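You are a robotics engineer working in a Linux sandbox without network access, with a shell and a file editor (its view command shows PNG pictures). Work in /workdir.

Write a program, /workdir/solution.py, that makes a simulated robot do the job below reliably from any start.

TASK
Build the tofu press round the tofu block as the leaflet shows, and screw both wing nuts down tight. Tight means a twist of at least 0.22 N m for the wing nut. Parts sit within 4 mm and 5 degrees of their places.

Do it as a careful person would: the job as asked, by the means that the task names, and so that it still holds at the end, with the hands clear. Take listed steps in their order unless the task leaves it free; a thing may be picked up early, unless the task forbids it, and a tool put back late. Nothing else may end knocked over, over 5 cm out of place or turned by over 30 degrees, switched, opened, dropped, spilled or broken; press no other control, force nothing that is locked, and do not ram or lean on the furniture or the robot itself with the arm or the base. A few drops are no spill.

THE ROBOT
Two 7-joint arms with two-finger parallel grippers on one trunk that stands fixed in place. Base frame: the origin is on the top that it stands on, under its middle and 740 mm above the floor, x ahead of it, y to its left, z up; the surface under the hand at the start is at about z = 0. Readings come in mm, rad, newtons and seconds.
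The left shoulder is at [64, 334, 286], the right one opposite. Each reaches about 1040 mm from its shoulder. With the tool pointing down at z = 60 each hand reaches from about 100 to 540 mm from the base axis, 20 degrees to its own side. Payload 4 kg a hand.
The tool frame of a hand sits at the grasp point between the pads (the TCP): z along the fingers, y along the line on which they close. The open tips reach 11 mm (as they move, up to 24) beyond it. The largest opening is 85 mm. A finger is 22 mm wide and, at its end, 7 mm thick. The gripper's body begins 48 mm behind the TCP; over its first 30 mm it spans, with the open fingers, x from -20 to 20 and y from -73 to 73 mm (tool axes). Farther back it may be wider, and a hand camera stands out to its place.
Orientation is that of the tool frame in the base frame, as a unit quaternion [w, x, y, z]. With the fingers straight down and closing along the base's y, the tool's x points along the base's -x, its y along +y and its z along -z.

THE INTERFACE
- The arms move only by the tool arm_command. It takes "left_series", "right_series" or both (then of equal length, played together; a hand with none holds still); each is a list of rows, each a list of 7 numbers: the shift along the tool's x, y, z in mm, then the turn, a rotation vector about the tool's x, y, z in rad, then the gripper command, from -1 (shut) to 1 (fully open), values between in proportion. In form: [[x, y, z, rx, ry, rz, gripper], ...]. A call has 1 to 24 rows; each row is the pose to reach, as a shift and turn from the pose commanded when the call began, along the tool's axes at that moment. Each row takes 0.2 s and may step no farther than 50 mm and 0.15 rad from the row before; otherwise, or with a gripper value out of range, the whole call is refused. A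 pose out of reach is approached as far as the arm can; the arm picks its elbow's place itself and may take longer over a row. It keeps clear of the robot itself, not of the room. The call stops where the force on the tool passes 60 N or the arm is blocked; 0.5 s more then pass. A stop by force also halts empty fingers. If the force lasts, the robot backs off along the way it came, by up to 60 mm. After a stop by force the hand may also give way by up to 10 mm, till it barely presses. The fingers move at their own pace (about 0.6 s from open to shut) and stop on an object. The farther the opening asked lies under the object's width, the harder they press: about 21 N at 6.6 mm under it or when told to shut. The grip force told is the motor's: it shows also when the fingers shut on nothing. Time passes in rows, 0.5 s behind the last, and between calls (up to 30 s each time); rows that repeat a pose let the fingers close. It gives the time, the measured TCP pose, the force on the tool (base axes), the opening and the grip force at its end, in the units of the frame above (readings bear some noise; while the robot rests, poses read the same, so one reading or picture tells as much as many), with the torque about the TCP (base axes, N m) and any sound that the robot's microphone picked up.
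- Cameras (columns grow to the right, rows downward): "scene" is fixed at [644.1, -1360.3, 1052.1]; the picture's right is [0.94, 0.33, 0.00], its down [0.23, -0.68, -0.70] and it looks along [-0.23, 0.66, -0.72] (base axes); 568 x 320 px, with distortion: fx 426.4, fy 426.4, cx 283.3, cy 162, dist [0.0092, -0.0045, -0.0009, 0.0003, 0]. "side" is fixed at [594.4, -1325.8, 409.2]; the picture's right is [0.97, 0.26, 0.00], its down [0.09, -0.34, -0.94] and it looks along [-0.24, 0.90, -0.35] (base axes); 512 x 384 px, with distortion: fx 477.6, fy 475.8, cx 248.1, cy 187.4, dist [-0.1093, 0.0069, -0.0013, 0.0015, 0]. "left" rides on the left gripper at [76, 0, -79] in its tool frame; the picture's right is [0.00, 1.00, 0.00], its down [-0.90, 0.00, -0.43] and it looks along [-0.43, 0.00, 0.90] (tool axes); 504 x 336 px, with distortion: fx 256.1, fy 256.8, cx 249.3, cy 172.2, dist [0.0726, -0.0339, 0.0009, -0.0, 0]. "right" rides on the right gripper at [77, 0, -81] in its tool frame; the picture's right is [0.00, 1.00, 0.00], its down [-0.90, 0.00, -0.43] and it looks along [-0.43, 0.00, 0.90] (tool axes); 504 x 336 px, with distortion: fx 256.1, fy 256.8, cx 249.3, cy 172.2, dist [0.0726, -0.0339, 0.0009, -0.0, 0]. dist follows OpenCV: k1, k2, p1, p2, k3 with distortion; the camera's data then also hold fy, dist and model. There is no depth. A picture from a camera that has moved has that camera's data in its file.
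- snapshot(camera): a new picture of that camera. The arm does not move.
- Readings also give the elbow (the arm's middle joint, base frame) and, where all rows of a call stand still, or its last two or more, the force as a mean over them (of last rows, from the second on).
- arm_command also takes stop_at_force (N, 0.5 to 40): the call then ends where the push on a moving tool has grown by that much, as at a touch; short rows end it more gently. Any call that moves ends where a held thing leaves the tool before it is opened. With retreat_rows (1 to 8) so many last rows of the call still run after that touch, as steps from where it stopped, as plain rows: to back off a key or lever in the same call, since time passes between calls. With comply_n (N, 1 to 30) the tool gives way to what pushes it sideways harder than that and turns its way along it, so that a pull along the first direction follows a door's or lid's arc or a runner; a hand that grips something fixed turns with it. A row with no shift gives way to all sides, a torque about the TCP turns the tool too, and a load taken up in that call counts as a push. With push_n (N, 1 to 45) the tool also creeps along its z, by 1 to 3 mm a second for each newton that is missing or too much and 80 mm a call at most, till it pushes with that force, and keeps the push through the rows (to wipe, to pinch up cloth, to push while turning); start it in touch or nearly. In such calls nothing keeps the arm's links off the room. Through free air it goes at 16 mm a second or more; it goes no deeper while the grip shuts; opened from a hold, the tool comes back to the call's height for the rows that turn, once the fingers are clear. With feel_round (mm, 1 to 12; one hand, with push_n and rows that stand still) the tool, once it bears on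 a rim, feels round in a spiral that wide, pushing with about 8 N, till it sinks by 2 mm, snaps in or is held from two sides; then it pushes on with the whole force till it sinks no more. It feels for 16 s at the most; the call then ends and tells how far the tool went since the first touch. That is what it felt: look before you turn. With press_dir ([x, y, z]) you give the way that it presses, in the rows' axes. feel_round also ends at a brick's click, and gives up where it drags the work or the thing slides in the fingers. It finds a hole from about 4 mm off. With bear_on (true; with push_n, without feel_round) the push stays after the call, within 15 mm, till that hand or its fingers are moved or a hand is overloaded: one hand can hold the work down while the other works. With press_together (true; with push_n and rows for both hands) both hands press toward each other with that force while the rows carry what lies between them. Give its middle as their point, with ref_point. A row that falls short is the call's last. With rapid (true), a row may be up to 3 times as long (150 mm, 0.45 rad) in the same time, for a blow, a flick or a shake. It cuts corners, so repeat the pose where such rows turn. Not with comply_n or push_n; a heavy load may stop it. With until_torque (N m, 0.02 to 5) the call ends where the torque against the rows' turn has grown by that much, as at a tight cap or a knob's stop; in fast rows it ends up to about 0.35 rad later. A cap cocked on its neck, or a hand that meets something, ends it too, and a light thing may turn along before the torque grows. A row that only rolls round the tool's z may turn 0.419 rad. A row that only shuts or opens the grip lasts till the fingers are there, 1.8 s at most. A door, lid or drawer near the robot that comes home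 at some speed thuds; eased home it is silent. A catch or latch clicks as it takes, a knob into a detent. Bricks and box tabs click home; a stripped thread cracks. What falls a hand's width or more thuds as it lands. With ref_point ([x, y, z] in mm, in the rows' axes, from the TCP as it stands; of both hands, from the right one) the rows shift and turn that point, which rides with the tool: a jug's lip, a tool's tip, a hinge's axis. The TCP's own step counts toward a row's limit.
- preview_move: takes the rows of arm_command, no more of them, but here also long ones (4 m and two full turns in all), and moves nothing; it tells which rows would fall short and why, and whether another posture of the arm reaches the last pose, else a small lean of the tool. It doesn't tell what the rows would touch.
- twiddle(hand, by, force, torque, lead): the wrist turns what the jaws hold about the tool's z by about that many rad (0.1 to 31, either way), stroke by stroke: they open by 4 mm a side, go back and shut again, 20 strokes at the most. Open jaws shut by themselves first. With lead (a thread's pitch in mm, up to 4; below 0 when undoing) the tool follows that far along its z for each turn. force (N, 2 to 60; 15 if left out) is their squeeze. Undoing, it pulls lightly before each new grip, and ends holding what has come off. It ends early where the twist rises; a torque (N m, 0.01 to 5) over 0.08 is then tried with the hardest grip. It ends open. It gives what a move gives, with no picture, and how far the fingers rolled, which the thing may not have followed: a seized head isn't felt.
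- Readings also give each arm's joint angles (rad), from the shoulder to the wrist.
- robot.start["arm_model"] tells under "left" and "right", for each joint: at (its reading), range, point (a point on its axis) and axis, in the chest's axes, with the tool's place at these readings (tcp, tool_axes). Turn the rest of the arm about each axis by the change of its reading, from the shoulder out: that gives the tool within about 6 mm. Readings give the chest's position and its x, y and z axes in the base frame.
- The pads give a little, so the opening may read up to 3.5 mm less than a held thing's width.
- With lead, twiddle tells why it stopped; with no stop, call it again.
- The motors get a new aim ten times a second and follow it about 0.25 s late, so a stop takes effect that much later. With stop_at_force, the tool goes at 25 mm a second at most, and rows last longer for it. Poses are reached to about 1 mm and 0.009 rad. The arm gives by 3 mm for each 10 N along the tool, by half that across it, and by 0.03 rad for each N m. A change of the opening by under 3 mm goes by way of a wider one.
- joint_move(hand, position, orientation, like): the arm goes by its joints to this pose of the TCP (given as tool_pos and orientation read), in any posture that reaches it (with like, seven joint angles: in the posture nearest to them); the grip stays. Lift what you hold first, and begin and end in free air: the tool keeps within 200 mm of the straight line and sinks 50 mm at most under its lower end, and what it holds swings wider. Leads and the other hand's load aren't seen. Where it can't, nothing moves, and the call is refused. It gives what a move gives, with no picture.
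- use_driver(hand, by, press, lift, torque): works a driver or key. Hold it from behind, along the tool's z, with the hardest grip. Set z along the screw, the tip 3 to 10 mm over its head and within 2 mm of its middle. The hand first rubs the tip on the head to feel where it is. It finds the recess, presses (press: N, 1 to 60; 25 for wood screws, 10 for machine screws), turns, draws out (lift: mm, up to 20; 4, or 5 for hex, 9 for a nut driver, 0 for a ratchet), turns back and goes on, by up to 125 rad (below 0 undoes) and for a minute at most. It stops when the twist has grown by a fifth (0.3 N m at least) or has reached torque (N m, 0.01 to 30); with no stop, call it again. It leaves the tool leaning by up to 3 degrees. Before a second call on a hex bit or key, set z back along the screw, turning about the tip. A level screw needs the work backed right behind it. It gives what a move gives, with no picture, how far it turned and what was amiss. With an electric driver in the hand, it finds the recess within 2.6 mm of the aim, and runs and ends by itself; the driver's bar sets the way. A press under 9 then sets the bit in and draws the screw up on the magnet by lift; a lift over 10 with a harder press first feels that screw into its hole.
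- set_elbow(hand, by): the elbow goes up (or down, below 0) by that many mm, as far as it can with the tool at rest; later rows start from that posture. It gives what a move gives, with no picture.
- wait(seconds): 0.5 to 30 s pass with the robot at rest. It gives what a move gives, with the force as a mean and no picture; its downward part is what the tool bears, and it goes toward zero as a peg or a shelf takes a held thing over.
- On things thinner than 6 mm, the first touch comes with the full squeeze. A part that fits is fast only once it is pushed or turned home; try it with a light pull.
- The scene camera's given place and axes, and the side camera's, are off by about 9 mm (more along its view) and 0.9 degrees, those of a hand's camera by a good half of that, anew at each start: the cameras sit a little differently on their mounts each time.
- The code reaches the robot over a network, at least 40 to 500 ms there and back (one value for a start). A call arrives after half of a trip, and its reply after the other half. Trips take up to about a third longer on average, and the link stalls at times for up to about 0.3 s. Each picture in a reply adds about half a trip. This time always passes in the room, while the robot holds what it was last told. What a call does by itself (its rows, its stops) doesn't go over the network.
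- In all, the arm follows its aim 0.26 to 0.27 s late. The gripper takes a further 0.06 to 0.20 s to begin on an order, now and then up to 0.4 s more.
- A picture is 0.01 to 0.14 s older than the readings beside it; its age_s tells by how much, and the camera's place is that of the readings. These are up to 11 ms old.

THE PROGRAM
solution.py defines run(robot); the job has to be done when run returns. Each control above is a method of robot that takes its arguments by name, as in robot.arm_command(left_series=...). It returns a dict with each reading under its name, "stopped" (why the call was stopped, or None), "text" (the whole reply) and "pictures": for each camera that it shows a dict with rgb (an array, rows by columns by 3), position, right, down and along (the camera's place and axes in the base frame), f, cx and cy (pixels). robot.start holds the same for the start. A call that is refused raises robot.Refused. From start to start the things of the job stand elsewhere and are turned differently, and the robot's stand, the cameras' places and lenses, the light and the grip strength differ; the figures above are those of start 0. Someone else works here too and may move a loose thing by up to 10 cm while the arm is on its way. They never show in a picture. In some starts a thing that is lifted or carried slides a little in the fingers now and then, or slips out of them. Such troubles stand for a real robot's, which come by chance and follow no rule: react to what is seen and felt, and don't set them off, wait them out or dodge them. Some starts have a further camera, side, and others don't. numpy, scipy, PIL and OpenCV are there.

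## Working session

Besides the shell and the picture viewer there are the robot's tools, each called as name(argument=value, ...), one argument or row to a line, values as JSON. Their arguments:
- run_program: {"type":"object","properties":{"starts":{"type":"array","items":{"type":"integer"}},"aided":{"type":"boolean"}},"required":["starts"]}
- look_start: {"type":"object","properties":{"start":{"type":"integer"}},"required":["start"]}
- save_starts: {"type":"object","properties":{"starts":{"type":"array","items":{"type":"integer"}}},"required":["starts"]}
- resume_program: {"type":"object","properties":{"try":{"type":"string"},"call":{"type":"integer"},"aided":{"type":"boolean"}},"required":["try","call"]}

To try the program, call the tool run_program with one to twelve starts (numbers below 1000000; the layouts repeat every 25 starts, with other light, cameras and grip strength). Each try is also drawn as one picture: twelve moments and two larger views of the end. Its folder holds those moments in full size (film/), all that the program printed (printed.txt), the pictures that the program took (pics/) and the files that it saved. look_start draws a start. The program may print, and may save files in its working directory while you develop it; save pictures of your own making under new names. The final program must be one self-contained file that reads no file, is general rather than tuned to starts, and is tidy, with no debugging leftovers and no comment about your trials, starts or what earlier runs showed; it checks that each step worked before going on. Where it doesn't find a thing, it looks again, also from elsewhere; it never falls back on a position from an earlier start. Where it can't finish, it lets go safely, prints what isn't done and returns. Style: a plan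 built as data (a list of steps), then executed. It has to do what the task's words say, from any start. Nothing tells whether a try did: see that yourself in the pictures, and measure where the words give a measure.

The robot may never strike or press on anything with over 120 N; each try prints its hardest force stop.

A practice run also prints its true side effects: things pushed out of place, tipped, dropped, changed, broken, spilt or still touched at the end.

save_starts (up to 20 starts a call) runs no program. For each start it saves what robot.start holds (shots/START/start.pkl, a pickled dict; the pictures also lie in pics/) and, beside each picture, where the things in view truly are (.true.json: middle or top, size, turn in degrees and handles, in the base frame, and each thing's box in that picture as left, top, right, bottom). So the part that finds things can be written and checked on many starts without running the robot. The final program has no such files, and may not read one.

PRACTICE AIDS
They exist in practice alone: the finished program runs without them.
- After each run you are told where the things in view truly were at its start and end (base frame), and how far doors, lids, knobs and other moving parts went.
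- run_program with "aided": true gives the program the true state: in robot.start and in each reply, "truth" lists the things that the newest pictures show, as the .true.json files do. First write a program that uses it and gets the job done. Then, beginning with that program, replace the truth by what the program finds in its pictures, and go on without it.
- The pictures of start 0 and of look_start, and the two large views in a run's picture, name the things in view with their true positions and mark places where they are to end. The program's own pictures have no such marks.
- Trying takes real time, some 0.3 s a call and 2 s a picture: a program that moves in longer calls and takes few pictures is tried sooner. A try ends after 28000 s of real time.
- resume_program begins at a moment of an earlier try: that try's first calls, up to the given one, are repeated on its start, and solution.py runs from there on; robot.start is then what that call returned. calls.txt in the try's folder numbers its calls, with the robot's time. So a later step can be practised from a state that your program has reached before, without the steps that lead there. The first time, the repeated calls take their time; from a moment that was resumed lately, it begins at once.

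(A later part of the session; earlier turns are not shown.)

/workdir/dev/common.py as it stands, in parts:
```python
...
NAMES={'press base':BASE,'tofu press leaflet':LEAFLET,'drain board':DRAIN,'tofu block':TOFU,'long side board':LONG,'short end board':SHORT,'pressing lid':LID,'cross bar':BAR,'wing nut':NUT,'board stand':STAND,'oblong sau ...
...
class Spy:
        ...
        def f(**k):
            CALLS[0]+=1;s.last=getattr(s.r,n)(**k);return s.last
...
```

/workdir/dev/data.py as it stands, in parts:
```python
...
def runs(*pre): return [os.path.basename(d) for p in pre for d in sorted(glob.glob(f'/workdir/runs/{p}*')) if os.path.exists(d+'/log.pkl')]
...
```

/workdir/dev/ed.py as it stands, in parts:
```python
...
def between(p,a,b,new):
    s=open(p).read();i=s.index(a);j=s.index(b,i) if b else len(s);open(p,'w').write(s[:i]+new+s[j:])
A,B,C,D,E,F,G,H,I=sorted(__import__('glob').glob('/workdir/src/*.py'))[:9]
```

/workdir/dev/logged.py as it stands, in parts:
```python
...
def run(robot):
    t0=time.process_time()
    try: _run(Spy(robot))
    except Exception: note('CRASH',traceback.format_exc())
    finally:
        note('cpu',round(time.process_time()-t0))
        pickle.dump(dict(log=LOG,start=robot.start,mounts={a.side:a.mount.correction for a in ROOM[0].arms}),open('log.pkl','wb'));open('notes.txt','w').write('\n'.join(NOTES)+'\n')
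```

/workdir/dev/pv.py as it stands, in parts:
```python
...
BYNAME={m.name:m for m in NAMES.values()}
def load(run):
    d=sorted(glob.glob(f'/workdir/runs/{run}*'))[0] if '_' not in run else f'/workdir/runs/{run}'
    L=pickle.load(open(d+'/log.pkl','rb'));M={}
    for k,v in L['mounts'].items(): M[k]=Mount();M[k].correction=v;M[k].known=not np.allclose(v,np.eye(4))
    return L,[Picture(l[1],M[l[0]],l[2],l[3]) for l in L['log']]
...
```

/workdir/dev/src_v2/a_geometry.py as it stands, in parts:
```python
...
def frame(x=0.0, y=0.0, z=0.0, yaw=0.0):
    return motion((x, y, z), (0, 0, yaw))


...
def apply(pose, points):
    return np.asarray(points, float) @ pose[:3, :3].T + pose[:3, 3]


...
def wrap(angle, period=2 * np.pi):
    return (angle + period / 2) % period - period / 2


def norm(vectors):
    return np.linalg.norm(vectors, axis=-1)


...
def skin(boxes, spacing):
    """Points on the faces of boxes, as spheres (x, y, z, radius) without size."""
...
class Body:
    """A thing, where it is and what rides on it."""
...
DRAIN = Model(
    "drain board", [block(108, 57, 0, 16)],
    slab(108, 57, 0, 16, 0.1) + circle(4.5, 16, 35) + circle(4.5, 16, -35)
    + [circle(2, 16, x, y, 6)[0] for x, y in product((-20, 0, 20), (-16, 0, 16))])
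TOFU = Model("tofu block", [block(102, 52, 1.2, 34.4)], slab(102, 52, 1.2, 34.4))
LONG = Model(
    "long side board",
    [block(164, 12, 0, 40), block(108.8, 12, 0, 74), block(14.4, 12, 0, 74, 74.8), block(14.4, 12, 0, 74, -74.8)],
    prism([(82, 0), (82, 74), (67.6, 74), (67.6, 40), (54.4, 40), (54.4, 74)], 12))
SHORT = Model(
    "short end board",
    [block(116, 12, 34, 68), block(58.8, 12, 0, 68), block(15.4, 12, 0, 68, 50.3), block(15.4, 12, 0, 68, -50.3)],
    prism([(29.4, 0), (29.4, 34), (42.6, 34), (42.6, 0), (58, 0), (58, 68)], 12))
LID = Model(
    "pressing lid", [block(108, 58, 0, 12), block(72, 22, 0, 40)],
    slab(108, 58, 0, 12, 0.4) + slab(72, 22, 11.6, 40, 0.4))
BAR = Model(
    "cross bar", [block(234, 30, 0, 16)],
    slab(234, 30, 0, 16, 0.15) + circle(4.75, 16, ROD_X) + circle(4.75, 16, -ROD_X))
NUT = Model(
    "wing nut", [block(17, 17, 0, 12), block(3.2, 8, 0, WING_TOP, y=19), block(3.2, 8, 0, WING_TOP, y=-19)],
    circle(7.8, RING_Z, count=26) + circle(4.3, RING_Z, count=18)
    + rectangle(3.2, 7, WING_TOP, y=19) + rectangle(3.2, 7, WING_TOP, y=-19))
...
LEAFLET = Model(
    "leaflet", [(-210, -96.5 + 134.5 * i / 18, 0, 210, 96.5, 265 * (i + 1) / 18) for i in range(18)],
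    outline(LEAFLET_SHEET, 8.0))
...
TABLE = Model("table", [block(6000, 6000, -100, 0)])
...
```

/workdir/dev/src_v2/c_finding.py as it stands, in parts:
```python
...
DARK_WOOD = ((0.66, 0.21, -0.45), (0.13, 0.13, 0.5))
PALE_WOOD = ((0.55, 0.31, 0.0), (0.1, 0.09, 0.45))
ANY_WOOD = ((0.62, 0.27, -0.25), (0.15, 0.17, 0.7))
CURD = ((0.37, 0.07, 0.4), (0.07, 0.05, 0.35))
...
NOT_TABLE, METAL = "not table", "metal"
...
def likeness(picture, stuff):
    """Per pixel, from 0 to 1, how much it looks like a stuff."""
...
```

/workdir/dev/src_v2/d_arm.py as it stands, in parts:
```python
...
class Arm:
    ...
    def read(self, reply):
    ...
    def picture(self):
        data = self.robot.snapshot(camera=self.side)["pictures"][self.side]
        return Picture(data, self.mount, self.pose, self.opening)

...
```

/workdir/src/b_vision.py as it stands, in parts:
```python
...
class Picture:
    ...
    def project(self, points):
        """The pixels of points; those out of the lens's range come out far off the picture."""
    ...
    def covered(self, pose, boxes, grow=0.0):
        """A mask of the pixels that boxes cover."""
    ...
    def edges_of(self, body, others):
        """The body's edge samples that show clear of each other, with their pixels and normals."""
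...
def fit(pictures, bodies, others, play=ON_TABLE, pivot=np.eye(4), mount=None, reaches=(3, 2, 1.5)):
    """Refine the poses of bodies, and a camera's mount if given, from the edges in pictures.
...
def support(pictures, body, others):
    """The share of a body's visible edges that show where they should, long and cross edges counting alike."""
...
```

```bash
cd /workdir && for f in common logged state data resume drops ed pv tr sum fake; do echo "#### $f"; cat dev/$f.py; done
```

```text
#### common
import pickle,time,traceback
np.set_printoptions(suppress=True,linewidth=200)
NAMES={'press base':BASE,'tofu press leaflet':LEAFLET,'drain board':DRAIN,'tofu block':TOFU,'long side board':LONG,'short end board':SHORT,'pressing lid':LID,'cross bar':BAR,'wing nut':NUT,'board stand':STAND,'oblong saucer':SAUCER}
def tbody(t):
    m=NAMES[t['name']];return Body(m,frame(*t['centre'][:2],t['foot_top_z'][0],np.radians(t['yaw']+(90 if m in(LONG,SHORT,NUT) else 0))))
def show(T): return np.r_[T[:3,3].round(2),np.degrees(turn_of(T)).round(2)]+0.
NOTES=[];CALLS=[0];LOG=[]
def note(*a): NOTES.append(f'{CALLS[0]} p{len(LOG)-1} '+' '.join(map(str,a)))
class Spy:
    def __init__(s,r): s.r=r;s.start=r.start;s.Refused=r.Refused
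    def __getattr__(s,n):
        def f(**k):
            CALLS[0]+=1;s.last=getattr(s.r,n)(**k);return s.last
        return f
#### logged
_run=run;_init=Builder.__init__;ROOM=[]
def _keep(self,robot): _init(self,robot);ROOM.append(self)
Builder.__init__=_keep
def _pic(self):
    r=self.robot.snapshot(camera=self.side);d=r['pictures'][self.side]
    LOG.append((self.side,d,self.pose,self.opening,r.get('truth'),[(b.model.name,b.pose) for b in ROOM[0].things],self.held and (self.held.model.name,ROOM[0].first_grip)));return Picture(d,self.mount,self.pose,self.opening)
Arm.picture=_pic
def run(robot):
    t0=time.process_time()
    try: _run(Spy(robot))
    except Exception: note('CRASH',traceback.format_exc())
    finally:
        note('cpu',round(time.process_time()-t0))
        pickle.dump(dict(log=LOG,start=robot.start,mounts={a.side:a.mount.correction for a in ROOM[0].arms}),open('log.pkl','wb'));open('notes.txt','w').write('\n'.join(NOTES)+'\n')
#### state
def rebuild(room,run,pic):
    """room state as known at picture `pic` of a run"""
    L=pickle.load(open(f'/workdir/runs/{run}/log.pkl','rb'));BY={m.name:m for m in NAMES.values()};l=L['log'][pic]
    for a in room.arms: a.mount.correction=L['mounts'][a.side];a.mount.known=not np.allclose(a.mount.correction,np.eye(4))
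    room.things=[Body(BY[n],p) for n,p in l[5]]
    room.base,room.stand=([b for b in room.things if b.model is m][0] for m in(BASE,STAND))
    room.base.load=[b for b in room.things if b.pose[2,3]>12 and apart(b.pose,room.base.pose)<105]
    room.stand.load=[b for b in room.things if b.model in(LONG,SHORT) and b.pose[2,3]<8]
    E=[float(x.split()[-1]) for x in open(f'/workdir/runs/{run}/notes.txt') if ' wall ' in x][-3:] or [680,400,700]
    B=[p for n,p in L['log'][min(8,pic)][5] if n==BASE.name][0]
    if abs(yaw_of(inverse(B)@room.base.pose))>2: B=B@frame(yaw=np.pi)
    room.walls=[Body(WALL,B@frame(*frame(yaw=y)[:3,1]*e,y)) for y,e in zip((-np.pi/2,0,np.pi/2),E)]
    room.spots=apply(B,[(x,y,0) for x in np.arange(-E[2]+100,E[0]-99,40) for y in np.arange(-340,E[1]-99,40)])
    return L
def offline(run,pic):
    class R: pass
    o=R();o.start=pickle.load(open(f'/workdir/runs/{run}/log.pkl','rb'))['start'];room=Builder(o);L=rebuild(room,run,pic);l=L['log'][pic]
    for a in room.arms:
        if a.side==l[0]: a.pose=a.aim=l[2];a.opening=l[3];a.angles=a.chain.solve(a.pose,-.1);arm=a
        else:
            out=room.homes[a][:2,3]-a.chain.shoulder[:2];a.angles=np.array([0,*PARKED,0.]);a.angles[0]=a.chain.senses[0]*np.arctan2(out[1],out[0]);a.pose=a.aim=a.chain.forward(a.angles)[2];room.parked.add(a)
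    return room,arm
def gaps(room,arm,q):
    s=arm.spheres(q);o=room.other(arm);b=o.spheres(o.angles,45.)
    G={f'{x.model.name}':round(clearance(s,[x],99)) for x in sorted(room.obstacles(arm.held),key=lambda x:-clearance(s,[x],99))};G['other']=round((cdist(s[:,:3],b[:,:3])-s[:,3:]-b[:,3]).min())-19
    return {k:v for k,v in G.items() if v<16}
#### data
exec(open('/workdir/dev/pv.py').read().split("if __name__")[0])
sys.path.insert(0,'/workdir/dev');from lay import truth
import os
def layout(run): return [tbody(t) for t in truth(int(run.split('start')[1])%25) if t['name'] in NAMES]
def runs(*pre): return [os.path.basename(d) for p in pre for d in sorted(glob.glob(f'/workdir/runs/{p}*')) if os.path.exists(d+'/log.pkl')]
exec(open('/workdir/dev/state.py').read())
#### resume
# ./build.sh dev/common.py dev/logged.py dev/state.py dev/resume.py dev/xN.py ; xN sets WHERE=(run,pic) and trial(room)
def _run(robot):
    L=pickle.load(open(f'/workdir/runs/{WHERE[0]}/log.pkl','rb'));robot.start=robot.r.start=L['start'];room=Builder(robot);rebuild(room,*WHERE)
    r=robot.wait(seconds=.5)
    for a in room.arms:
        a.read(r);a.aim=a.pose;a.width=a.opening
        if a.pose[2,3]>900: room.parked.add(a)
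    trial(room)
#### drops
# practice only: build up to step k, then open the fingers on the way with each further part and photograph the outcome
def _run(robot):
    room=Builder(robot);rng=np.random.default_rng(int(robot.start['pictures']['right']['rgb'].sum()));k=rng.choice([1,1,2,3,3,4,5])
    for st in PLAN[:k]:
        if not carry_out(room,st): return
    gone=[]
    for st in PLAN[k:]:
        if st.skill is not Builder.fit_part: continue
        try:
            body=min((b for b in room.things if b.model is st.model and b not in room.base.load),key=lambda b:apart(b.pose,room.base.pose),default=None)
            if body is None: continue
            goals=[room.base.pose@st.seat@frame(yaw=y) for y in(0,np.pi)]
            g=room.take(body,lambda:best_grasp(room,body,goals,st.hover+15));arm=g.arm
            top,post=room.route(arm,arm.pose,arm.angles,tool_for(arm,g.goal,z=st.hover));u=rng.random()
            if u<.25: arm.line(between(arm.aim,top,4*u));step=np.array([0,0,15.])
            else:
                arm.line(top);q0=arm.angles;room.swing(arm,q0+(u-.25)/.75*(post[0]-q0));step=(g.goal[:3,3]-room.origin[:3,3])*(1,1,0);step*=rng.uniform(3,20)/norm(step)
            at=body.pose;arm.held=None;arm.width=min(85,arm.opening+8);arm.play([frame(*step*i)@arm.aim for i in(1,2,3)])
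            room.things.remove(body);arm.fingers(85);c=at[:3,3]*(1,1,0)+(0,0,30)
            for h in(0,2.1,4.2): room.look(arm,c,280,yaw_of(arm.pose)*0+yaw_of(room.base.pose)-np.pi/2+h,0.0)
            T=[t for l in LOG[-3:] for t in l[4] if t['name']==body.model.name and all(norm(b.middle()-t['centre'])>8 for b in room.things if b.model is body.model) and t['centre'] not in gone]
            if T: gone.append(T[0]['centre'])
            note('DROP',body.model.name,'|',round(u,2),at[:3,3].round().tolist(),'|',T and (T[0]['centre'],T[0]['foot_top_z'],T[0]['yaw'],T[0]['tilt']))
        except Trouble as t: note('TROUBLE',t);room.back_off()
#### ed
def sub(p,old,new):
    s=open(p).read();assert s.count(old)==1,(p,old,s.count(old));open(p,'w').write(s.replace(old,new))
def between(p,a,b,new):
    s=open(p).read();i=s.index(a);j=s.index(b,i) if b else len(s);open(p,'w').write(s[:i]+new+s[j:])
A,B,C,D,E,F,G,H,I=sorted(__import__('glob').glob('/workdir/src/*.py'))[:9]
#### pv
# usage: pv.py run i j k ...   (i+ : draw the model as known at the next picture; i- : no overlay)
exec(open('/workdir/dev/vis.py').read())
BYNAME={m.name:m for m in NAMES.values()}
def load(run):
    d=sorted(glob.glob(f'/workdir/runs/{run}*'))[0] if '_' not in run else f'/workdir/runs/{run}'
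    L=pickle.load(open(d+'/log.pkl','rb'));M={}
    for k,v in L['mounts'].items(): M[k]=Mount();M[k].correction=v;M[k].known=not np.allclose(v,np.eye(4))
    return L,[Picture(l[1],M[l[0]],l[2],l[3]) for l in L['log']]
if __name__=='__main__':
    L,P=load(sys.argv[1]);ims=[];n=len(sys.argv)-2;k=2 if n==1 else 1.4 if n<=4 else 1;c=min(n,2) if n<=4 else 3
    for a in sys.argv[2:]:
        i=int(a.strip('+-t'))
        B=[] if '-' in a else [tbody(t) for t in L['log'][i][4] if t['name'] in NAMES] if 't' in a else [Body(BYNAME[n],p) for n,p in L['log'][min(i+('+' in a),len(P)-1)][5] if n in BYNAME]
        im=draw(P[i],B,k);cv2.putText(im,a,(5,20),0,.6,(0,255,255));ims.append(im)
    while len(ims)%c: ims.append(ims[0]*0)
    cv2.imwrite('/workdir/pics/z.png',np.vstack([np.hstack(ims[i:i+c]) for i in range(0,len(ims),c)]))
#### tr
# usage: tr.py run name i j k : truth vs belief for a thing
exec(open('/workdir/dev/data.py').read())
L,P=load(sys.argv[1])
for i in map(int,sys.argv[3:]):
    l=L['log'][i];print(i,l[0],'tool',show(l[2])[:3],l[3])
    for t in l[4] or []:
        if sys.argv[2] in t['name']: print('    true',t['centre'],t['foot_top_z'],t['yaw'],t['tilt'])
    for n,p in L['log'][min(i+1,len(P)-1)][5]:
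        if sys.argv[2] in n: print('    mine',show(p))
#### sum
# compact summary of notes.txt of runs: python3 dev/sum.py 022
import sys,glob,re
for pre in sys.argv[1:]:
  for d in sorted(glob.glob(f'/workdir/runs/{pre}*')):
    try: L=open(d+'/notes.txt').read().split('\n')
    except: print(d,'no notes');continue
    pecks=[];out=[];lo={};none=0
    for l in L:
        w=l.split()
        if len(w)<3: continue
        if re.match(r'\d+ p-?\d+ [a-z]',l) and w[2] not in('cpu','screw','find','take'): pecks.append(0)
        if w[2] in('peck','pushed') and pecks: pecks[-1]+=1
        if 'TROUBLE' in l or 'CRASH' in l or 'Error' in l or '!!' in l or 'false stop' in l or 'early' in l or 'NOTE' in l: out.append(l[:170])
        if w[2] in('near','set','follow','slip') and '[' in l:
            v=float(w[-2] if w[2]=='slip' else w[-1]);lo[w[2]]=min(lo.get(w[2],(9,)),(v,w[1]))
        if w[2]=='slip':
            v=[float(x) for x in re.search(r'\[(.*?)\]',l).group(1).split()]
            if abs(v[2])>2 or abs(v[4])>1.5 or abs(v[0])>1.5: out.append(l[:100])
        if w[2]=='found' and 'None' in l: none+=1
    print(d.split('/')[-1],'pecks',*pecks,'| none',none,'|',*[f'{k} {v[0]}@{v[1]}' for k,v in lo.items()],L[-2])
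    for o in out: print('    ',o)
#### fake
# kinematic dry run: fake.py first last   (start>=25: loose things shifted at random)
exec(open('/workdir/dev/data.py').read())
import traceback
OUT=[]
def note(*a):
    if a[0] in('TROUBLE','NOTE'): OUT.append(str(a[1]))
    if a[0]==' grasp': GR.append(f'{a[1][0]}{a[3]}')
class Fake:
    class Refused(Exception): pass
    def __init__(s,start): s.start=start;s.r=dict(start);s.room=None;s.n=0
    def put(s,a,pose,q,w=None):
        s.n+=1;s.r[a.side+'_tool_pos']=pose[:3,3];s.r[a.side+'_orientation']=np.roll(Rotation.from_matrix(pose[:3,:3]).as_quat(),1)
        if q is not None: s.r[a.side+'_joint angles']=q
        elif pose[2,3]<900: OUT.append(f'unreachable row {pose[:3,3].round()}')
        if w is not None:
            near=[h.width for b in s.room.things if b.model in HOLDS and norm(b.middle()-pose[:3,3])<70 for h in HOLDS[b.model] if w<h.width<=a.opening+.1 and b not in s.room.base.load]
            s.r[a.side+'_opening']=a.opening if a.held else max([w]+near)
        s.r['stopped']=None;s.r['text']='';return s.r
    def arm_command(s,**k):
        a=[a for a in s.room.arms if a.side+'_series' in k][0];R=np.array(k[a.side+'_series']);r=R[-1];p=a.aim@motion(r[:3],r[3:6])
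        P=[np.eye(4)]+[motion(r[:3],r[3:6]) for r in R]
        for u,v in zip(P,P[1:]):
            d=inverse(u)@v;t=turn_of(d)
            if norm(d[:3,3])>50 or norm(t)>(.419 if norm(t[:2])<1e-4 else .15) or len(R)>24: raise s.Refused('row too long')
        return s.put(a,p,a.angles if distance(p,a.pose)<.01 else a.chain.solve(p,-.02),(r[6]+1)*42.5)
    def joint_move(s,hand,like,**k):
        a=[a for a in s.room.arms if a.side==hand][0];return s.put(a,a.chain.forward(like)[2],like)
    def snapshot(s,camera): return s.start
def one(n):
    global GR;OUT.clear();GR=[];t0=time.time();rng=np.random.default_rng(n)
    rb=Fake(pickle.load(open(f'/workdir/shots/{n%25}/start.pkl','rb')));room=rb.room=Builder(rb)
    T=[tbody(t) for t in truth(n%25) if t['name'] in NAMES]
    if not any(b.model is STAND for b in T): T.append(Body(STAND,frame(*np.mean([b.pose[:2,3] for b in T if b.model in(LONG,SHORT)],0),0,yaw_of([b for b in T if b.model is LONG][0].pose))))
    def survey(self,_):
        self.things=T;self.base,self.stand=([b for b in T if b.model is m][0] for m in(BASE,STAND));self.stand.load=[b for b in T if b.model in(LONG,SHORT)]
        B=self.base.pose;S=apply(inverse(B),[a.chain.shoulder for a in self.arms])
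        E=[max(e,(S@frame(yaw=y)[:3,1]).max()+75) for y,e in zip((-np.pi/2,0,np.pi/2),(rng.uniform(640,720),rng.uniform(380,420),rng.uniform(520,700)))]
        self.walls=[Body(WALL,B@frame(*frame(yaw=y)[:3,1]*e,y)) for y,e in zip((-np.pi/2,0,np.pi/2),E)]
        self.spots=apply(B,[(x,y,0) for x in np.arange(-E[2]+100,E[0]-99,40) for y in np.arange(-340,E[1]-99,40)])
        for b in T:
            if n>=25 and b.model in(DRAIN,TOFU,LID,BAR,NUT) and rng.random()<.4:
                for _ in range(20):
                    a=rng.uniform(0,7);p=frame(*b.pose[:2,3]+rng.uniform(40,100)*np.array([np.cos(a),np.sin(a)]),0,yaw_of(b.pose)+rng.normal()*.2)
                    if clearance(placed(p,b.model.spheres(6.)),self.obstacles(b),25)>=25 and min(norm(p[:2,3]-a.chain.shoulder[:2]) for a in self.arms)<790: b.pose=p;break
        self.learn_mount(self.arms[0])
    G=globals();G.update(calibrate=lambda P,*a:setattr(P[0].mount,'known',True),support=lambda*a:1,fit=lambda*a,**k:1,snap=lambda*a,**k:1,print=lambda*a:0)
    def drive(arm,fork): arm.roll(STROKE-rolled(arm,fork));return True
    G['drive']=drive;Builder.recognise=lambda*a:True;ok=True
    try:
        for st in [PLAN[0]._replace(skill=survey)]+PLAN[1:]:
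            if st.model and sum(b.model is st.model for b in T)<(2 if st.model in(NUT,LONG,SHORT) else 1): GR.append('?');continue
            if not carry_out(room,st): ok=st.title;break
    except Exception: ok=traceback.format_exc()
    del G['print']
    return f"{n} {'ok' if ok is True else 'FAIL '+ok} {' '.join(GR)} {time.time()-t0:.0f}s "+str({o:OUT.count(o) for o in OUT} or '')
if __name__=='__main__':
    from multiprocessing import Pool;cv2.setNumThreads(1)
    for o in Pool(2).imap(one,range(int(sys.argv[1]),int(sys.argv[2])) if len(sys.argv)==3 else map(int,sys.argv[1].split(','))): print(o,flush=True)
```

```bash
cd /workdir && for d in runs/025_*; do echo $d; grep -h DROP $d/notes.txt | cut -d' ' -f2,4- | sed 's/ side board//; s/ end board//'; done; cat dev/vis.py; cat dev/lay.py | head -30
```

```text
runs/025_start1
p13 drain board | 0.05 [277.0, 11.0, 69.0] | ([276.0, 10.0, 8.0], [0.0, 16.0], -154.0, 0)
p19 tofu block | 0.61 [609.0, -414.0, 185.0] | ([604.0, -422.0, 97.0], [72.0, 122.0], 85.0, 7)
p37 pressing lid | 0.49 [274.0, -267.0, 163.0] | ([252.0, -279.0, 20.0], [0.0, 40.0], -2.0, 0)
p47 cross bar | 0.39 [276.0, -125.0, 168.0] | ([286.0, -134.0, 8.0], [0.0, 16.0], 45.0, 0)
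p53 wing nut | 0.35 [314.0, -399.0, 167.0] | ([320.0, -393.0, 11.0], [0.0, 21.0], -94.0, 0)
p59 wing nut | 0.5 [233.0, -235.0, 165.0] | ([189.0, -224.0, 11.0], [-9.0, 31.0], -6.0, 79)
runs/025_start13
p32 long | 0.13 [302.0, -253.0, 110.0] | ([303.0, -255.0, 43.0], [6.0, 80.0], 0.0, 0)
p38 short | 0.24 [254.0, -254.0, 162.0] | ([254.0, -249.0, 40.0], [6.0, 74.0], 0.0, 0)
p44 short | 0.08 [205.0, -253.0, 87.0] | ([210.0, -252.0, 40.0], [6.0, 75.0], 0.0, 9)
p50 pressing lid | 0.26 [145.0, 52.0, 164.0] | ([146.0, 52.0, 20.0], [0.0, 40.0], 160.0, 0)
p56 cross bar | 0.89 [372.0, 29.0, 167.0] | ([370.0, 24.0, 82.0], [74.0, 90.0], -74.0, 0)
p62 wing nut | 0.28 [245.0, 79.0, 165.0] | ([219.0, 64.0, 11.0], [0.0, 21.0], 156.0, 0)
p68 wing nut | 0.8 [357.0, 153.0, 168.0] | ([318.0, 134.0, 13.0], [-10.0, 36.0], -33.0, 68)
runs/025_start2
p13 drain board | 0.98 [374.0, -90.0, 166.0] | ([381.0, -105.0, 37.0], [18.0, 55.0], 96.0, 18)
p19 tofu block | 0.07 [351.0, -562.0, 81.0] | ([350.0, -561.0, 22.0], [4.0, 40.0], -20.0, 0)
p25 long | 0.26 [365.0, -348.0, 166.0] | ([366.0, -349.0, 48.0], [6.0, 90.0], -4.0, 4)
p31 long | 0.08 [414.0, -353.0, 88.0] | ([418.0, -355.0, 48.0], [6.0, 91.0], -4.0, 9)
p37 short | 0.55 [352.0, -291.0, 170.0] | ([297.0, -209.0, 27.0], [15.0, 40.0], 0.0, 100)
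p43 short | 0.65 [376.0, -239.0, 184.0] | ([371.0, -240.0, 54.0], [16.0, 93.0], 37.0, 5)
p54 cross bar | 0.27 [342.0, 112.0, 165.0] | ([343.0, 115.0, 8.0], [0.0, 16.0], 13.0, 0)
p60 wing nut | 0.6 [277.0, -185.0, 170.0] | ([216.0, -169.0, 8.0], [-6.0, 21.0], -78.0, 124)
runs/025_start21
p13 drain board | 0.64 [294.0, 8.0, 166.0] | ([296.0, -1.0, 28.0], [15.0, 42.0], -13.0, 5)
p19 tofu block | 0.93 [379.0, -156.0, 162.0] | ([376.0, -167.0, 45.0], [22.0, 68.0], -42.0, 13)
p25 long | 0.51 [503.0, -209.0, 166.0] | ([496.0, -202.0, 58.0], [16.0, 99.0], 45.0, 3)
p31 long | 0.4 [536.0, -222.0, 170.0] | ([484.0, -212.0, 57.0], [15.0, 98.0], 42.0, 23)
p37 short | 0.59 [490.0, -281.0, 177.0] | ([491.0, -284.0, 50.0], [16.0, 84.0], 65.0, 0)
p43 short | 0.48 [483.0, -337.0, 176.0] | ([478.0, -330.0, 50.0], [16.0, 84.0], 29.0, 0)
p49 pressing lid | 0.05 [274.0, -310.0, 65.0] | ([274.0, -309.0, 20.0], [0.0, 40.0], 67.0, 0)
p57 wing nut | 0.42 [257.0, -140.0, 168.0] | ([236.0, -135.0, 8.0], [-7.0, 23.0], -81.0, 97)
p67 wing nut | 0.05 [133.0, -187.0, 69.0] | ([134.0, -189.0, 11.0], [0.0, 21.0], -130.0, 0)
runs/025_start22
runs/025_start24
p19 tofu block | 0.48 [570.0, -372.0, 170.0] | ([661.0, -409.0, 18.0], [0.0, 36.0], 30.0, 180)
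p25 long | 0.41 [514.0, -237.0, 166.0] | ([548.0, -268.0, 53.0], [16.0, 90.0], 46.0, 0)
p31 long | 0.68 [421.0, -206.0, 167.0] | ([487.0, -284.0, 56.0], [16.0, 96.0], 40.0, 2)
p37 short | 0.19 [471.0, -354.0, 139.0] | ([490.0, -333.0, 22.0], [16.0, 28.0], -153.0, 90)
p43 short | 0.48 [429.0, -281.0, 163.0] | ([366.0, -289.0, 17.0], [0.0, 35.0], 134.0, 83)
p49 pressing lid | 0.5 [295.0, -198.0, 162.0] | ([285.0, -200.0, 30.0], [-1.0, 61.0], -63.0, 27)
p55 cross bar | 0.21 [233.0, -26.0, 143.0] | ([232.0, -24.0, 8.0], [0.0, 16.0], -138.0, 0)
p61 wing nut | 0.86 [366.0, -156.0, 167.0] | ([366.0, -156.0, 49.0], [38.0, 59.0], 63.0, 0)
p67 wing nut | 0.9 [270.0, -95.0, 153.0] | ([280.0, -89.0, 33.0], [22.0, 43.0], -149.0, 0)
runs/025_start4
p38 short | 0.22 [294.0, -336.0, 153.0] | ([294.0, -344.0, 40.0], [6.0, 74.0], -1.0, 0)
p44 short | 0.45 [308.0, -314.0, 178.0] | ([354.0, -286.0, 22.0], [16.0, 28.0], 179.0, 90)
p50 pressing lid | 0.79 [333.0, -103.0, 166.0] | ([331.0, -100.0, 113.0], [91.0, 135.0], -91.0, 2)
p56 cross bar | 0.69 [358.0, -12.0, 167.0] | ([346.0, -7.0, 63.0], [0.0, 125.0], -39.0, 91)
p62 wing nut | 0.48 [217.0, -27.0, 165.0] | ([216.0, -27.0, 11.0], [0.0, 21.0], -171.0, 0)
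p68 wing nut | 0.04 [171.0, -294.0, 66.0] | ([172.0, -294.0, 11.0], [0.0, 21.0], 131.0, 0)
runs/025_start8
p27 long | 0.59 [495.0, -179.0, 167.0] | ([503.0, -200.0, 54.0], [15.0, 92.0], 20.0, 35)
p33 long | 0.17 [589.0, -233.0, 128.0] | ([537.0, -177.0, 25.0], [0.0, 50.0], -130.0, 104)
p39 short | 0.06 [536.0, -311.0, 77.0] | ([534.0, -312.0, 40.0], [6.0, 74.0], 55.0, 0)
p45 short | 0.12 [503.0, -350.0, 108.0] | ([501.0, -349.0, 40.0], [6.0, 74.0], 55.0, 0)
p51 pressing lid | 0.68 [352.0, -251.0, 167.0] | ([260.0, -286.0, 22.0], [-12.0, 56.0], -81.0, 142)
p57 cross bar | 0.0 [201.0, -26.0, 45.0] | ([201.0, -25.0, 8.0], [0.0, 16.0], 47.0, 0)
p94 wing nut | 0.82 [273.0, -80.0, 167.0] | ([246.0, -170.0, 11.0], [0.0, 21.0], 105.0, 0)
import sys,pickle,time;sys.path.insert(0,'/workdir')
import glob
for f in sorted(glob.glob('/workdir/src/*.py')): exec(compile(open(f).read(),f,'exec'))
NAMES={'press base':BASE,'tofu press leaflet':LEAFLET,'drain board':DRAIN,'tofu block':TOFU,'long side board':LONG,'short end board':SHORT,'pressing lid':LID,'cross bar':BAR,'wing nut':NUT,'board stand':STAND,'oblong saucer':SAUCER}
def tbody(t):
    m=NAMES[t['name']];return Body(m,frame(*t['centre'][:2],t['foot_top_z'][0],np.radians(t['yaw']+(90 if m in(LONG,SHORT,NUT) else 0))))
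def draw(p,bodies,k=2,others=()):
    im=cv2.resize(p.rgb[:,:,::-1].astype(np.uint8),None,fx=k,fy=k,interpolation=cv2.INTER_CUBIC)
    for b in bodies:
        pts,px,n,clear=p.edges_of(b,[*bodies,*others])
        for q,c in zip(px,clear): cv2.circle(im,tuple(np.rint(((q+.5)*k-.5)*16).astype(int)),10,(0,255,0) if c else (0,0,255),-1,cv2.LINE_AA,4)
    return im
def show(T): return np.r_[T[:3,3].round(2),np.degrees(turn_of(T)).round(2)]
np.set_printoptions(suppress=True,linewidth=200)
import json,glob,pickle,numpy as np,cv2
def truth(s):
    T=[]
    for f in sorted(glob.glob(f'/workdir/shots/{s}/pics/*.true.json')):
        for t in json.load(open(f))['things']:
            if not any(u['name']==t['name'] and u['centre']==t['centre'] for u in T): T.append(t)
    return T
if __name__=='__main__':
    ims=[]
    for s in range(30):
        T=truth(s); d=pickle.load(open(f'shots/{s}/start.pkl','rb'))
        print(s,list(d['pictures']),d['left_tool_pos'],d['right_tool_pos'],d['chest position'],d['pictures']['scene']['position'],d['pictures']['right']['f'],d['pictures']['right']['rgb'].shape,d['pictures']['scene']['rgb'].shape)
        if s<4 or s>24:
          for t in sorted(T,key=lambda t:t['name']): print('   ',t['name'],t['centre'],t['size'],t['yaw'])
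        im=np.full((400,400,3),255,np.uint8)
        P=lambda x,y:(int(x/3+60),int(-y/3+90))
        for t in T:
            a=np.radians(t['yaw']);R=np.array([[np.cos(a),-np.sin(a)],[np.sin(a),np.cos(a)]])
            c=np.array([[1,1],[1,-1],[-1,-1],[-1,1]])*np.array(t['size'][:2])/2@R.T+t['centre'][:2]
            cv2.polylines(im,[np.array([P(*p) for p in c])],True,(0,0,0),1)
            cv2.putText(im,t['name'][:5],P(*t['centre'][:2]),0,.3,(0,0,255))
        for h in('left','right'): cv2.circle(im,P(*d[h+'_tool_pos'][:2]),5,(255,0,0))
        cv2.circle(im,P(60,-330),15,(0,150,0));cv2.circle(im,P(0,0),5,(0,150,0))
        cv2.putText(im,str(s),(5,20),0,.6,(0,0,0))
        ims.append(im)
    cv2.imwrite('pics/lay.png',np.vstack([np.hstack(ims[i*5:i*5+5]) for i in range(5)]))
```

```bash
cd /workdir && cp -r src dev/src_v3 && python3 dev/pv.py 025_start2 35- 36- 37- 58- 59- 60-
```

```text
(no output)
```

View /workdir/pics/z.png

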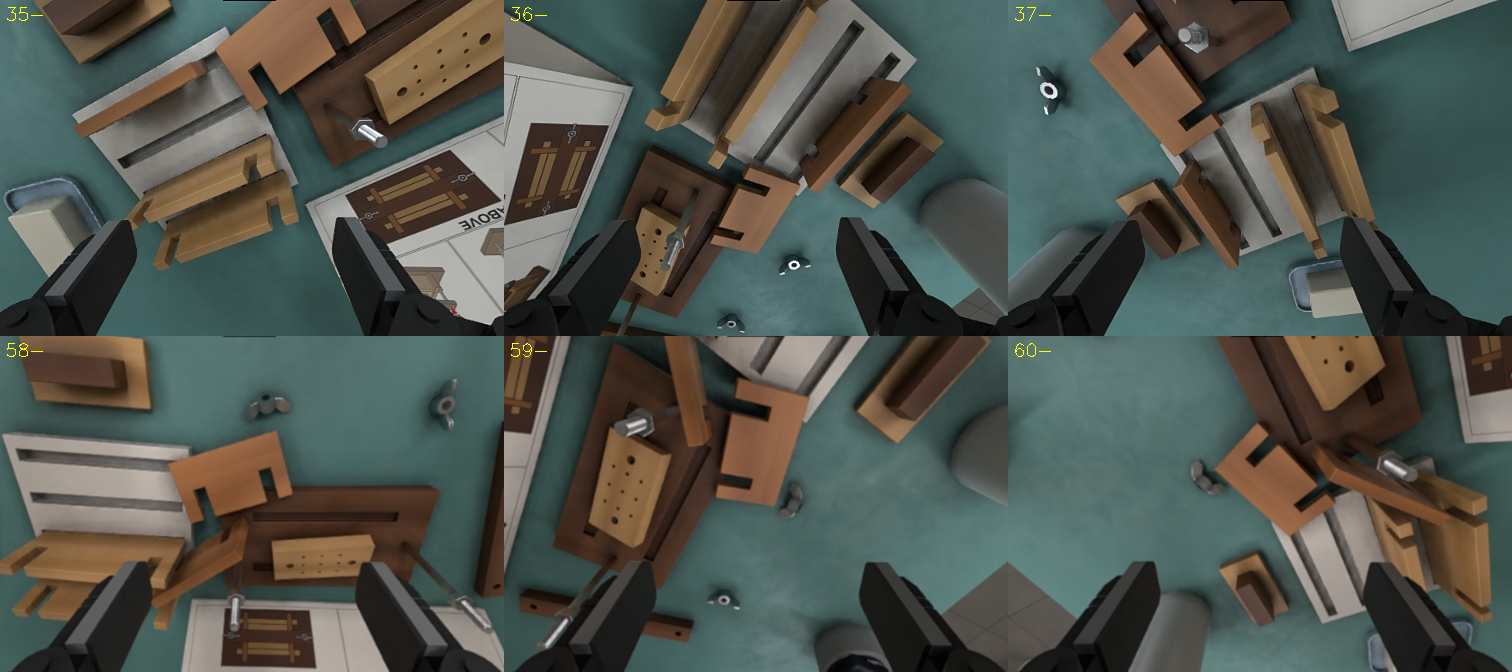

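```bash
cd /workdir && python3 - <<'E'
exec(open('dev/ed.py').read())
between(A,'def hidden(points','# ------------------------------------------------------------------- parts','''def last_hit(points, eye, pose, boxes, grow=0.0):
    """The share of the way from each point to the eye at which it leaves the last of the boxes, or zero."""
    start = ((points - pose[:3, 3]) @ pose[:3, :3]).T
    ray = ((eye - pose[:3, 3]) @ pose[:3, :3])[:, None] - start + 1e-9
    near, far = (boxes[:, :3, None] - grow - start) / ray, (boxes[:, 3:, None] + grow - start) / ray
    enter, leave = np.minimum(near, far).max(1), np.minimum(np.maximum(near, far).min(1), 1)
    return (leave * (np.maximum(enter, 0) < leave)).max(0)


def hidden(points, eye, pose, boxes, grow=0.0):
    """Which of the points the boxes hide from the eye."""
    return last_hit(points, eye, pose, boxes, grow) > 0


''')
E
cat > dev/fallen.py <<'E'
# ------------------------------------------------------------ fallen parts

RED_WOOD = ((0.72, 0.27, -0.1), (0.1, 0.1, 0.5))
STUFFS = {DRAIN: PALE_WOOD, TOFU: CURD, LONG: PALE_WOOD, SHORT: RED_WOOD, LID: ANY_WOOD, BAR: DARK_WOOD, NUT: METAL}
HEADINGS = 12           # classes that the edges in a picture are sorted into


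def heading_of(columns, rows):
    return np.rint(np.arctan2(rows, columns) * HEADINGS / np.pi).astype(np.intp) % HEADINGS


@lru_cache(None)
def probes(model):
    """Points within a model, samples of its edges, and which of those show from each of the eight sides."""
    draw = np.random.default_rng(0).permutation
    edges = draw(model.edges)[:120]
    sides = [~hidden(edges[:, :3], 1e4 * np.array(side), np.eye(4), model.boxes, -0.45) for side in product((-1, 1), repeat=3)]
    return draw(skin(model.boxes + np.repeat((1.5, -1.5), 3), 6.0))[:40, :3], edges, np.array(sides)


class Clues:
    """The colours and edges in a picture that the known bodies do not account for."""

    def __init__(self, picture, model, others):
        self.picture, self.model, self.eye = picture, model, picture.pose[:3, 3]
        shape = picture.rgb.shape[:2]
        pixels = (np.indices(shape)[::-1].reshape(2, -1).T - picture.centre) / picture.focal
        rays = np.pad(cv2.undistortPoints(pixels[:, None], np.eye(3), np.array(picture.data["dist"]))[:, 0], ((0, 0), (0, 1)), constant_values=1)
        ends = apply(picture.pose, 1500 * rays / norm(rays)[:, None]).reshape(*shape, 3)
        self.depth, owner, known = 1500.0 * picture.unblocked, np.full(shape, -1), np.zeros(shape, np.uint8)
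        for index, body in enumerate(others):
            area = np.nonzero(picture.covered(body.pose, body.model.boxes, 3) | (body.model is TABLE))
            depth = np.full(shape, np.inf)
            depth[area] = 1500 * (1 - last_hit(ends[area], self.eye, body.pose, body.model.boxes))
            owner[depth < self.depth], self.depth = index, np.minimum(depth, self.depth)
            _, pixels, normals, _ = picture.edges_of(body, others)
            cv2.polylines(known, np.int32(pixels[:, None] + 0.5 + normals[:, None, ::-1] * ((2, -2), (-2, 2))), False, 1, 2)
        alike, usual = likeness(picture, STUFFS[model]), np.zeros(shape, np.float32)
        for index in np.unique(owner):
            usual[owner == index] = 1 if others[index].model is LEAFLET else np.median(alike[owner == index])
        self.colour = np.minimum(2 * alike - 1, np.maximum(1 - 2 * cv2.dilate(usual, np.ones((5, 5))), 0))
        light = cv2.GaussianBlur(np.log(picture.rgb + 15), (0, 0), 0.8)
        slopes = np.array([cv2.Sobel(light, cv2.CV_32F, *order, scale=100) for order in ((1, 0), (0, 1))])
        slopes = np.take_along_axis(slopes, np.hypot(*slopes).argmax(2)[None, ..., None], 3)[..., 0]
        fresh = (cv2.Canny(*np.int16(slopes), 14, 30, L2gradient=True) > 0) & (known == 0)
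        headings = np.arctan2(slopes[0], -slopes[1])
        self.fresh = fresh
        self.gaps = np.array([cv2.distanceTransform(np.uint8(~fresh | (np.abs(wrap(headings - k * np.pi / HEADINGS, np.pi)) > 0.3)), cv2.DIST_L2, 3)
                              for k in range(HEADINGS)])

    def spot(self, poses, points):
        """For points of a part at many poses: their pixels, the row and column of each, and whether they are in view."""
        points = points @ poses[:, :3, :3].transpose(0, 2, 1) + poses[:, None, :3, 3]
        pixels = self.picture.project(points)
        cell = tuple(np.clip(pixels[..., 1 - axis] + 0.5, 0, size - 1).astype(np.intp) for axis, size in enumerate(self.depth.shape))
        return pixels, cell, norm(points - self.eye) < self.depth[cell] + 4

    def merit(self, poses, slack, share=1):
        """How well a part at each of the poses would account for the clues, its edges within `slack` pixels."""
        inner, edges, sides = probes(self.model)
        _, cell, seen = self.spot(poses, inner[::share])
        colour = (self.colour[cell] * seen).mean(1)
        pixels, cell, seen = self.spot(poses, edges[::share, :3])
        along = self.spot(poses, edges[::share, :3] + edges[::share, 3:])[0] - pixels
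        side = (np.einsum("ni,nij->nj", self.eye - poses[:, :3, 3], poses[:, :3, :3]) > 0) @ (4, 2, 1)
        gaps = self.gaps[(heading_of(along[..., 0], along[..., 1]), *cell)]
        return 0.35 * colour + ((1 / (1 + (gaps / slack) ** 2) - 0.2) * seen * sides[side, ::share]).mean(1)


def find_fallen(pictures, model, others, centre, radius):
    """The body that the pictures show within a radius of a point, however it lies, or None."""
    dice, count = np.random.default_rng(0), 120000
    clues = [Clues(picture, model, others) for picture in pictures]
    middle = np.array([0, 0, model.height / 2])

    def poses_of(places, turns):
        poses = np.tile(np.eye(4), (len(places), 1, 1))
        poses[:, :3, :3], poses[:, :3, 3] = turns, places - turns @ middle
        return poses

    def merit(places, turns, slack, share):
        return np.concatenate([sum(clue.merit(poses, slack, share) for clue in clues)
                               for poses in np.array_split(poses_of(places, turns), len(places) // 400 + 1)]) / len(clues)

    askew = dice.normal(0, (0.25, 0.4), (count, 2)) * (dice.random((count, 2)) < (0.25, 0.5))
    angles = np.pi / 2 * np.column_stack([dice.random(count) * 4, dice.choice((-1, 0, 1), count, p=(0.03, 0.94, 0.03)), dice.choice((0, 0, 1, 2, 3), count)])
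    turns = Rotation.from_euler("ZYX", angles + np.pad(askew, ((0, 0), (1, 0)))).as_matrix()
    way = radius * dice.random(count) ** 0.8 * np.exp(2j * np.pi * dice.random(count))
    places = np.column_stack([centre[0] + way.real, centre[1] + way.imag, np.zeros(count)])
    feet = (places + np.einsum("nij,nj->ni", turns, dice.choice(probes(model)[0], count) - middle)) * (1, 1, 0)
    ground = 1e5 * np.max([last_hit(feet, (0, 0, 1e5), body.pose, body.model.boxes) for body in others if body.model.height < 200], 0)
    places[:, 2] = ground - (turns[:, 2] @ (probes(model)[1][:, :3] - middle).T).min(1)
    lever = norm(model.corners - middle).max()
    for keep, slack, share in ((2500, 7, 4), (500, 5, 3), (100, 3, 1), (30, 1.5, 1)):
        merits = merit(places, turns, slack, share)
        order = np.argsort(-merits)
        kinds = np.rint(np.column_stack([places / 25, 0.9 * turns[:, :, 2]]))[order] @ dice.random(6)
        rank = np.zeros(len(order)); 
        for _ in range(max(1, keep // 100)):
            left = np.flatnonzero(rank == 0); rank[left[np.unique(kinds[left], return_index=True)[1]]] = 1
        best = order[rank > 0][:keep]
        places, turns, merits = places[best], turns[best], merits[best]
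        for _ in range(int(800 / keep ** 0.5)):
            steps = dice.normal(0, slack, (len(places), 6)) * (dice.random((len(places), 6)) < 0.45)
            tried = places + np.einsum("nij,nj->ni", turns, steps[:, :3]), turns @ Rotation.from_rotvec(steps[:, 3:] * (2.5, 1.2, 1.2) / lever).as_matrix()
            gained = merit(*tried, slack, share)
            better = gained > merits
            places[better], turns[better], merits[better] = tried[0][better], tried[1][better], gained[better]
    found = []
    for pose in poses_of(places, turns)[np.argsort(-merits)[:8]]:
        body = Body(model, pose)
        fit(pictures, [body], others, (8, 8, 8, 0.15, 0.15, 0.15), frame(*middle), reaches=(4, 3, 2, 1.5))
        score = np.mean([clue.merit(body.pose[None], 1.5) for clue in clues])
        found.append((score, support(pictures, body, others), body))
    return sorted(found, key=lambda f: -f[0]), clues
E
cat > dev/t7.py <<'E'
# fallen-part search on recorded drops: t7.py [run pic]
exec(open('/workdir/dev/data.py').read())
if 'find_fallen' not in globals(): exec(compile(open('/workdir/dev/fallen.py').read(),'/workdir/dev/fallen.py','exec'))
def cases(run):
    for l in open(f'/workdir/runs/{run}/notes.txt'):
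        if 'DROP' in l:
            a,b,c=l.split('|');t=eval(c)
            if t: yield int(a.split()[1][1:]),NAMES[a.split('DROP')[1].strip()],eval(b[b.index('['):]),t
def one(run,only=None):
    L,P=load(run);out=[];f=f'/tmp/fallen_{run}.pkl';old=pickle.load(open(f,'rb')) if os.path.exists(f) else {}
    for pic,m,at,t in cases(run):
        if only and pic not in only: continue
        others=[Body(BYNAME[n],p) for n,p in L['log'][pic][5]+[v for k,v in old.items() if k<pic]]+[Body(TABLE,frame())]
        t0=time.time();F,C=find_fallen(P[pic-2:pic+1],m,others,at,170);b=F[0][2]
        e=lambda b:(norm(b.middle()-t[0]),np.degrees(np.arccos(b.pose[2,2])))
        def good(b):
            d,k=e(b);return d<4 and min(abs(k-t[3]),abs(180-k-t[3]) if m in(TOFU,BAR,DRAIN) else 99)<(12 if m is NUT else 4)
        G=[x for x in F if good(x[2])];B=[x for x in F if not good(x[2])]
        if G: old[pic]=(m.name,G[0][2].pose)
        out.append(f"{run[9:]} p{pic} {m.name[:5]} tilt {t[3]} {'ok ' if good(b) else 'BAD'} {e(b)[0]:.1f} {e(b)[1]:.0f} | good "+(f'{G[0][0]:.2f} {G[0][1]:.2f}' if G else '-')+' | other '+(f'{B[0][0]:.2f} {B[0][1]:.2f}' if B else '-')+f' {time.time()-t0:.0f}s')
        if only:
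            ims=[draw(p,[b],1,others) for p in P[pic-2:pic+1]];cl=[np.uint8(np.dstack([c.fresh*255,np.clip(c.colour,0,1)*160+c.fresh*90,np.clip(-c.colour,0,1)*90+c.fresh*160])) for c in C]
            cv2.imwrite('/workdir/pics/z.png',np.vstack([np.hstack(ims),np.hstack(cl)]))
    pickle.dump(old,open(f,'wb'));return '\n'.join(out)
if __name__=='__main__':
    cv2.setNumThreads(1)
    if len(sys.argv)>1: print(one('025_start'+sys.argv[1],[int(a) for a in sys.argv[2:]]))
    else:
        from multiprocessing import Pool
        for o in Pool(2).imap(one,runs('025')): print(o,flush=True)
E
export OMP_NUM_THREADS=1; time python3 dev/t7.py 2 13 19 25 31 37
```

```text
2 p13 drain tilt 18 ok  0.9 18 | good 0.74 0.95 | other 0.31 0.33 14s
2 p19 tofu  tilt 0 ok  1.0 0 | good 0.74 0.87 | other 0.53 0.58 14s
2 p25 long  tilt 4 ok  0.8 4 | good 0.49 0.92 | other 0.42 0.80 14s
2 p31 long  tilt 9 ok  0.8 9 | good 0.64 0.94 | other 0.54 0.82 14s
2 p37 short tilt 100 ok  0.9 102 | good 0.59 0.89 | other 0.37 0.59 14s
real	1m10.577s
user	1m8.107s
sys	0m1.728s
```

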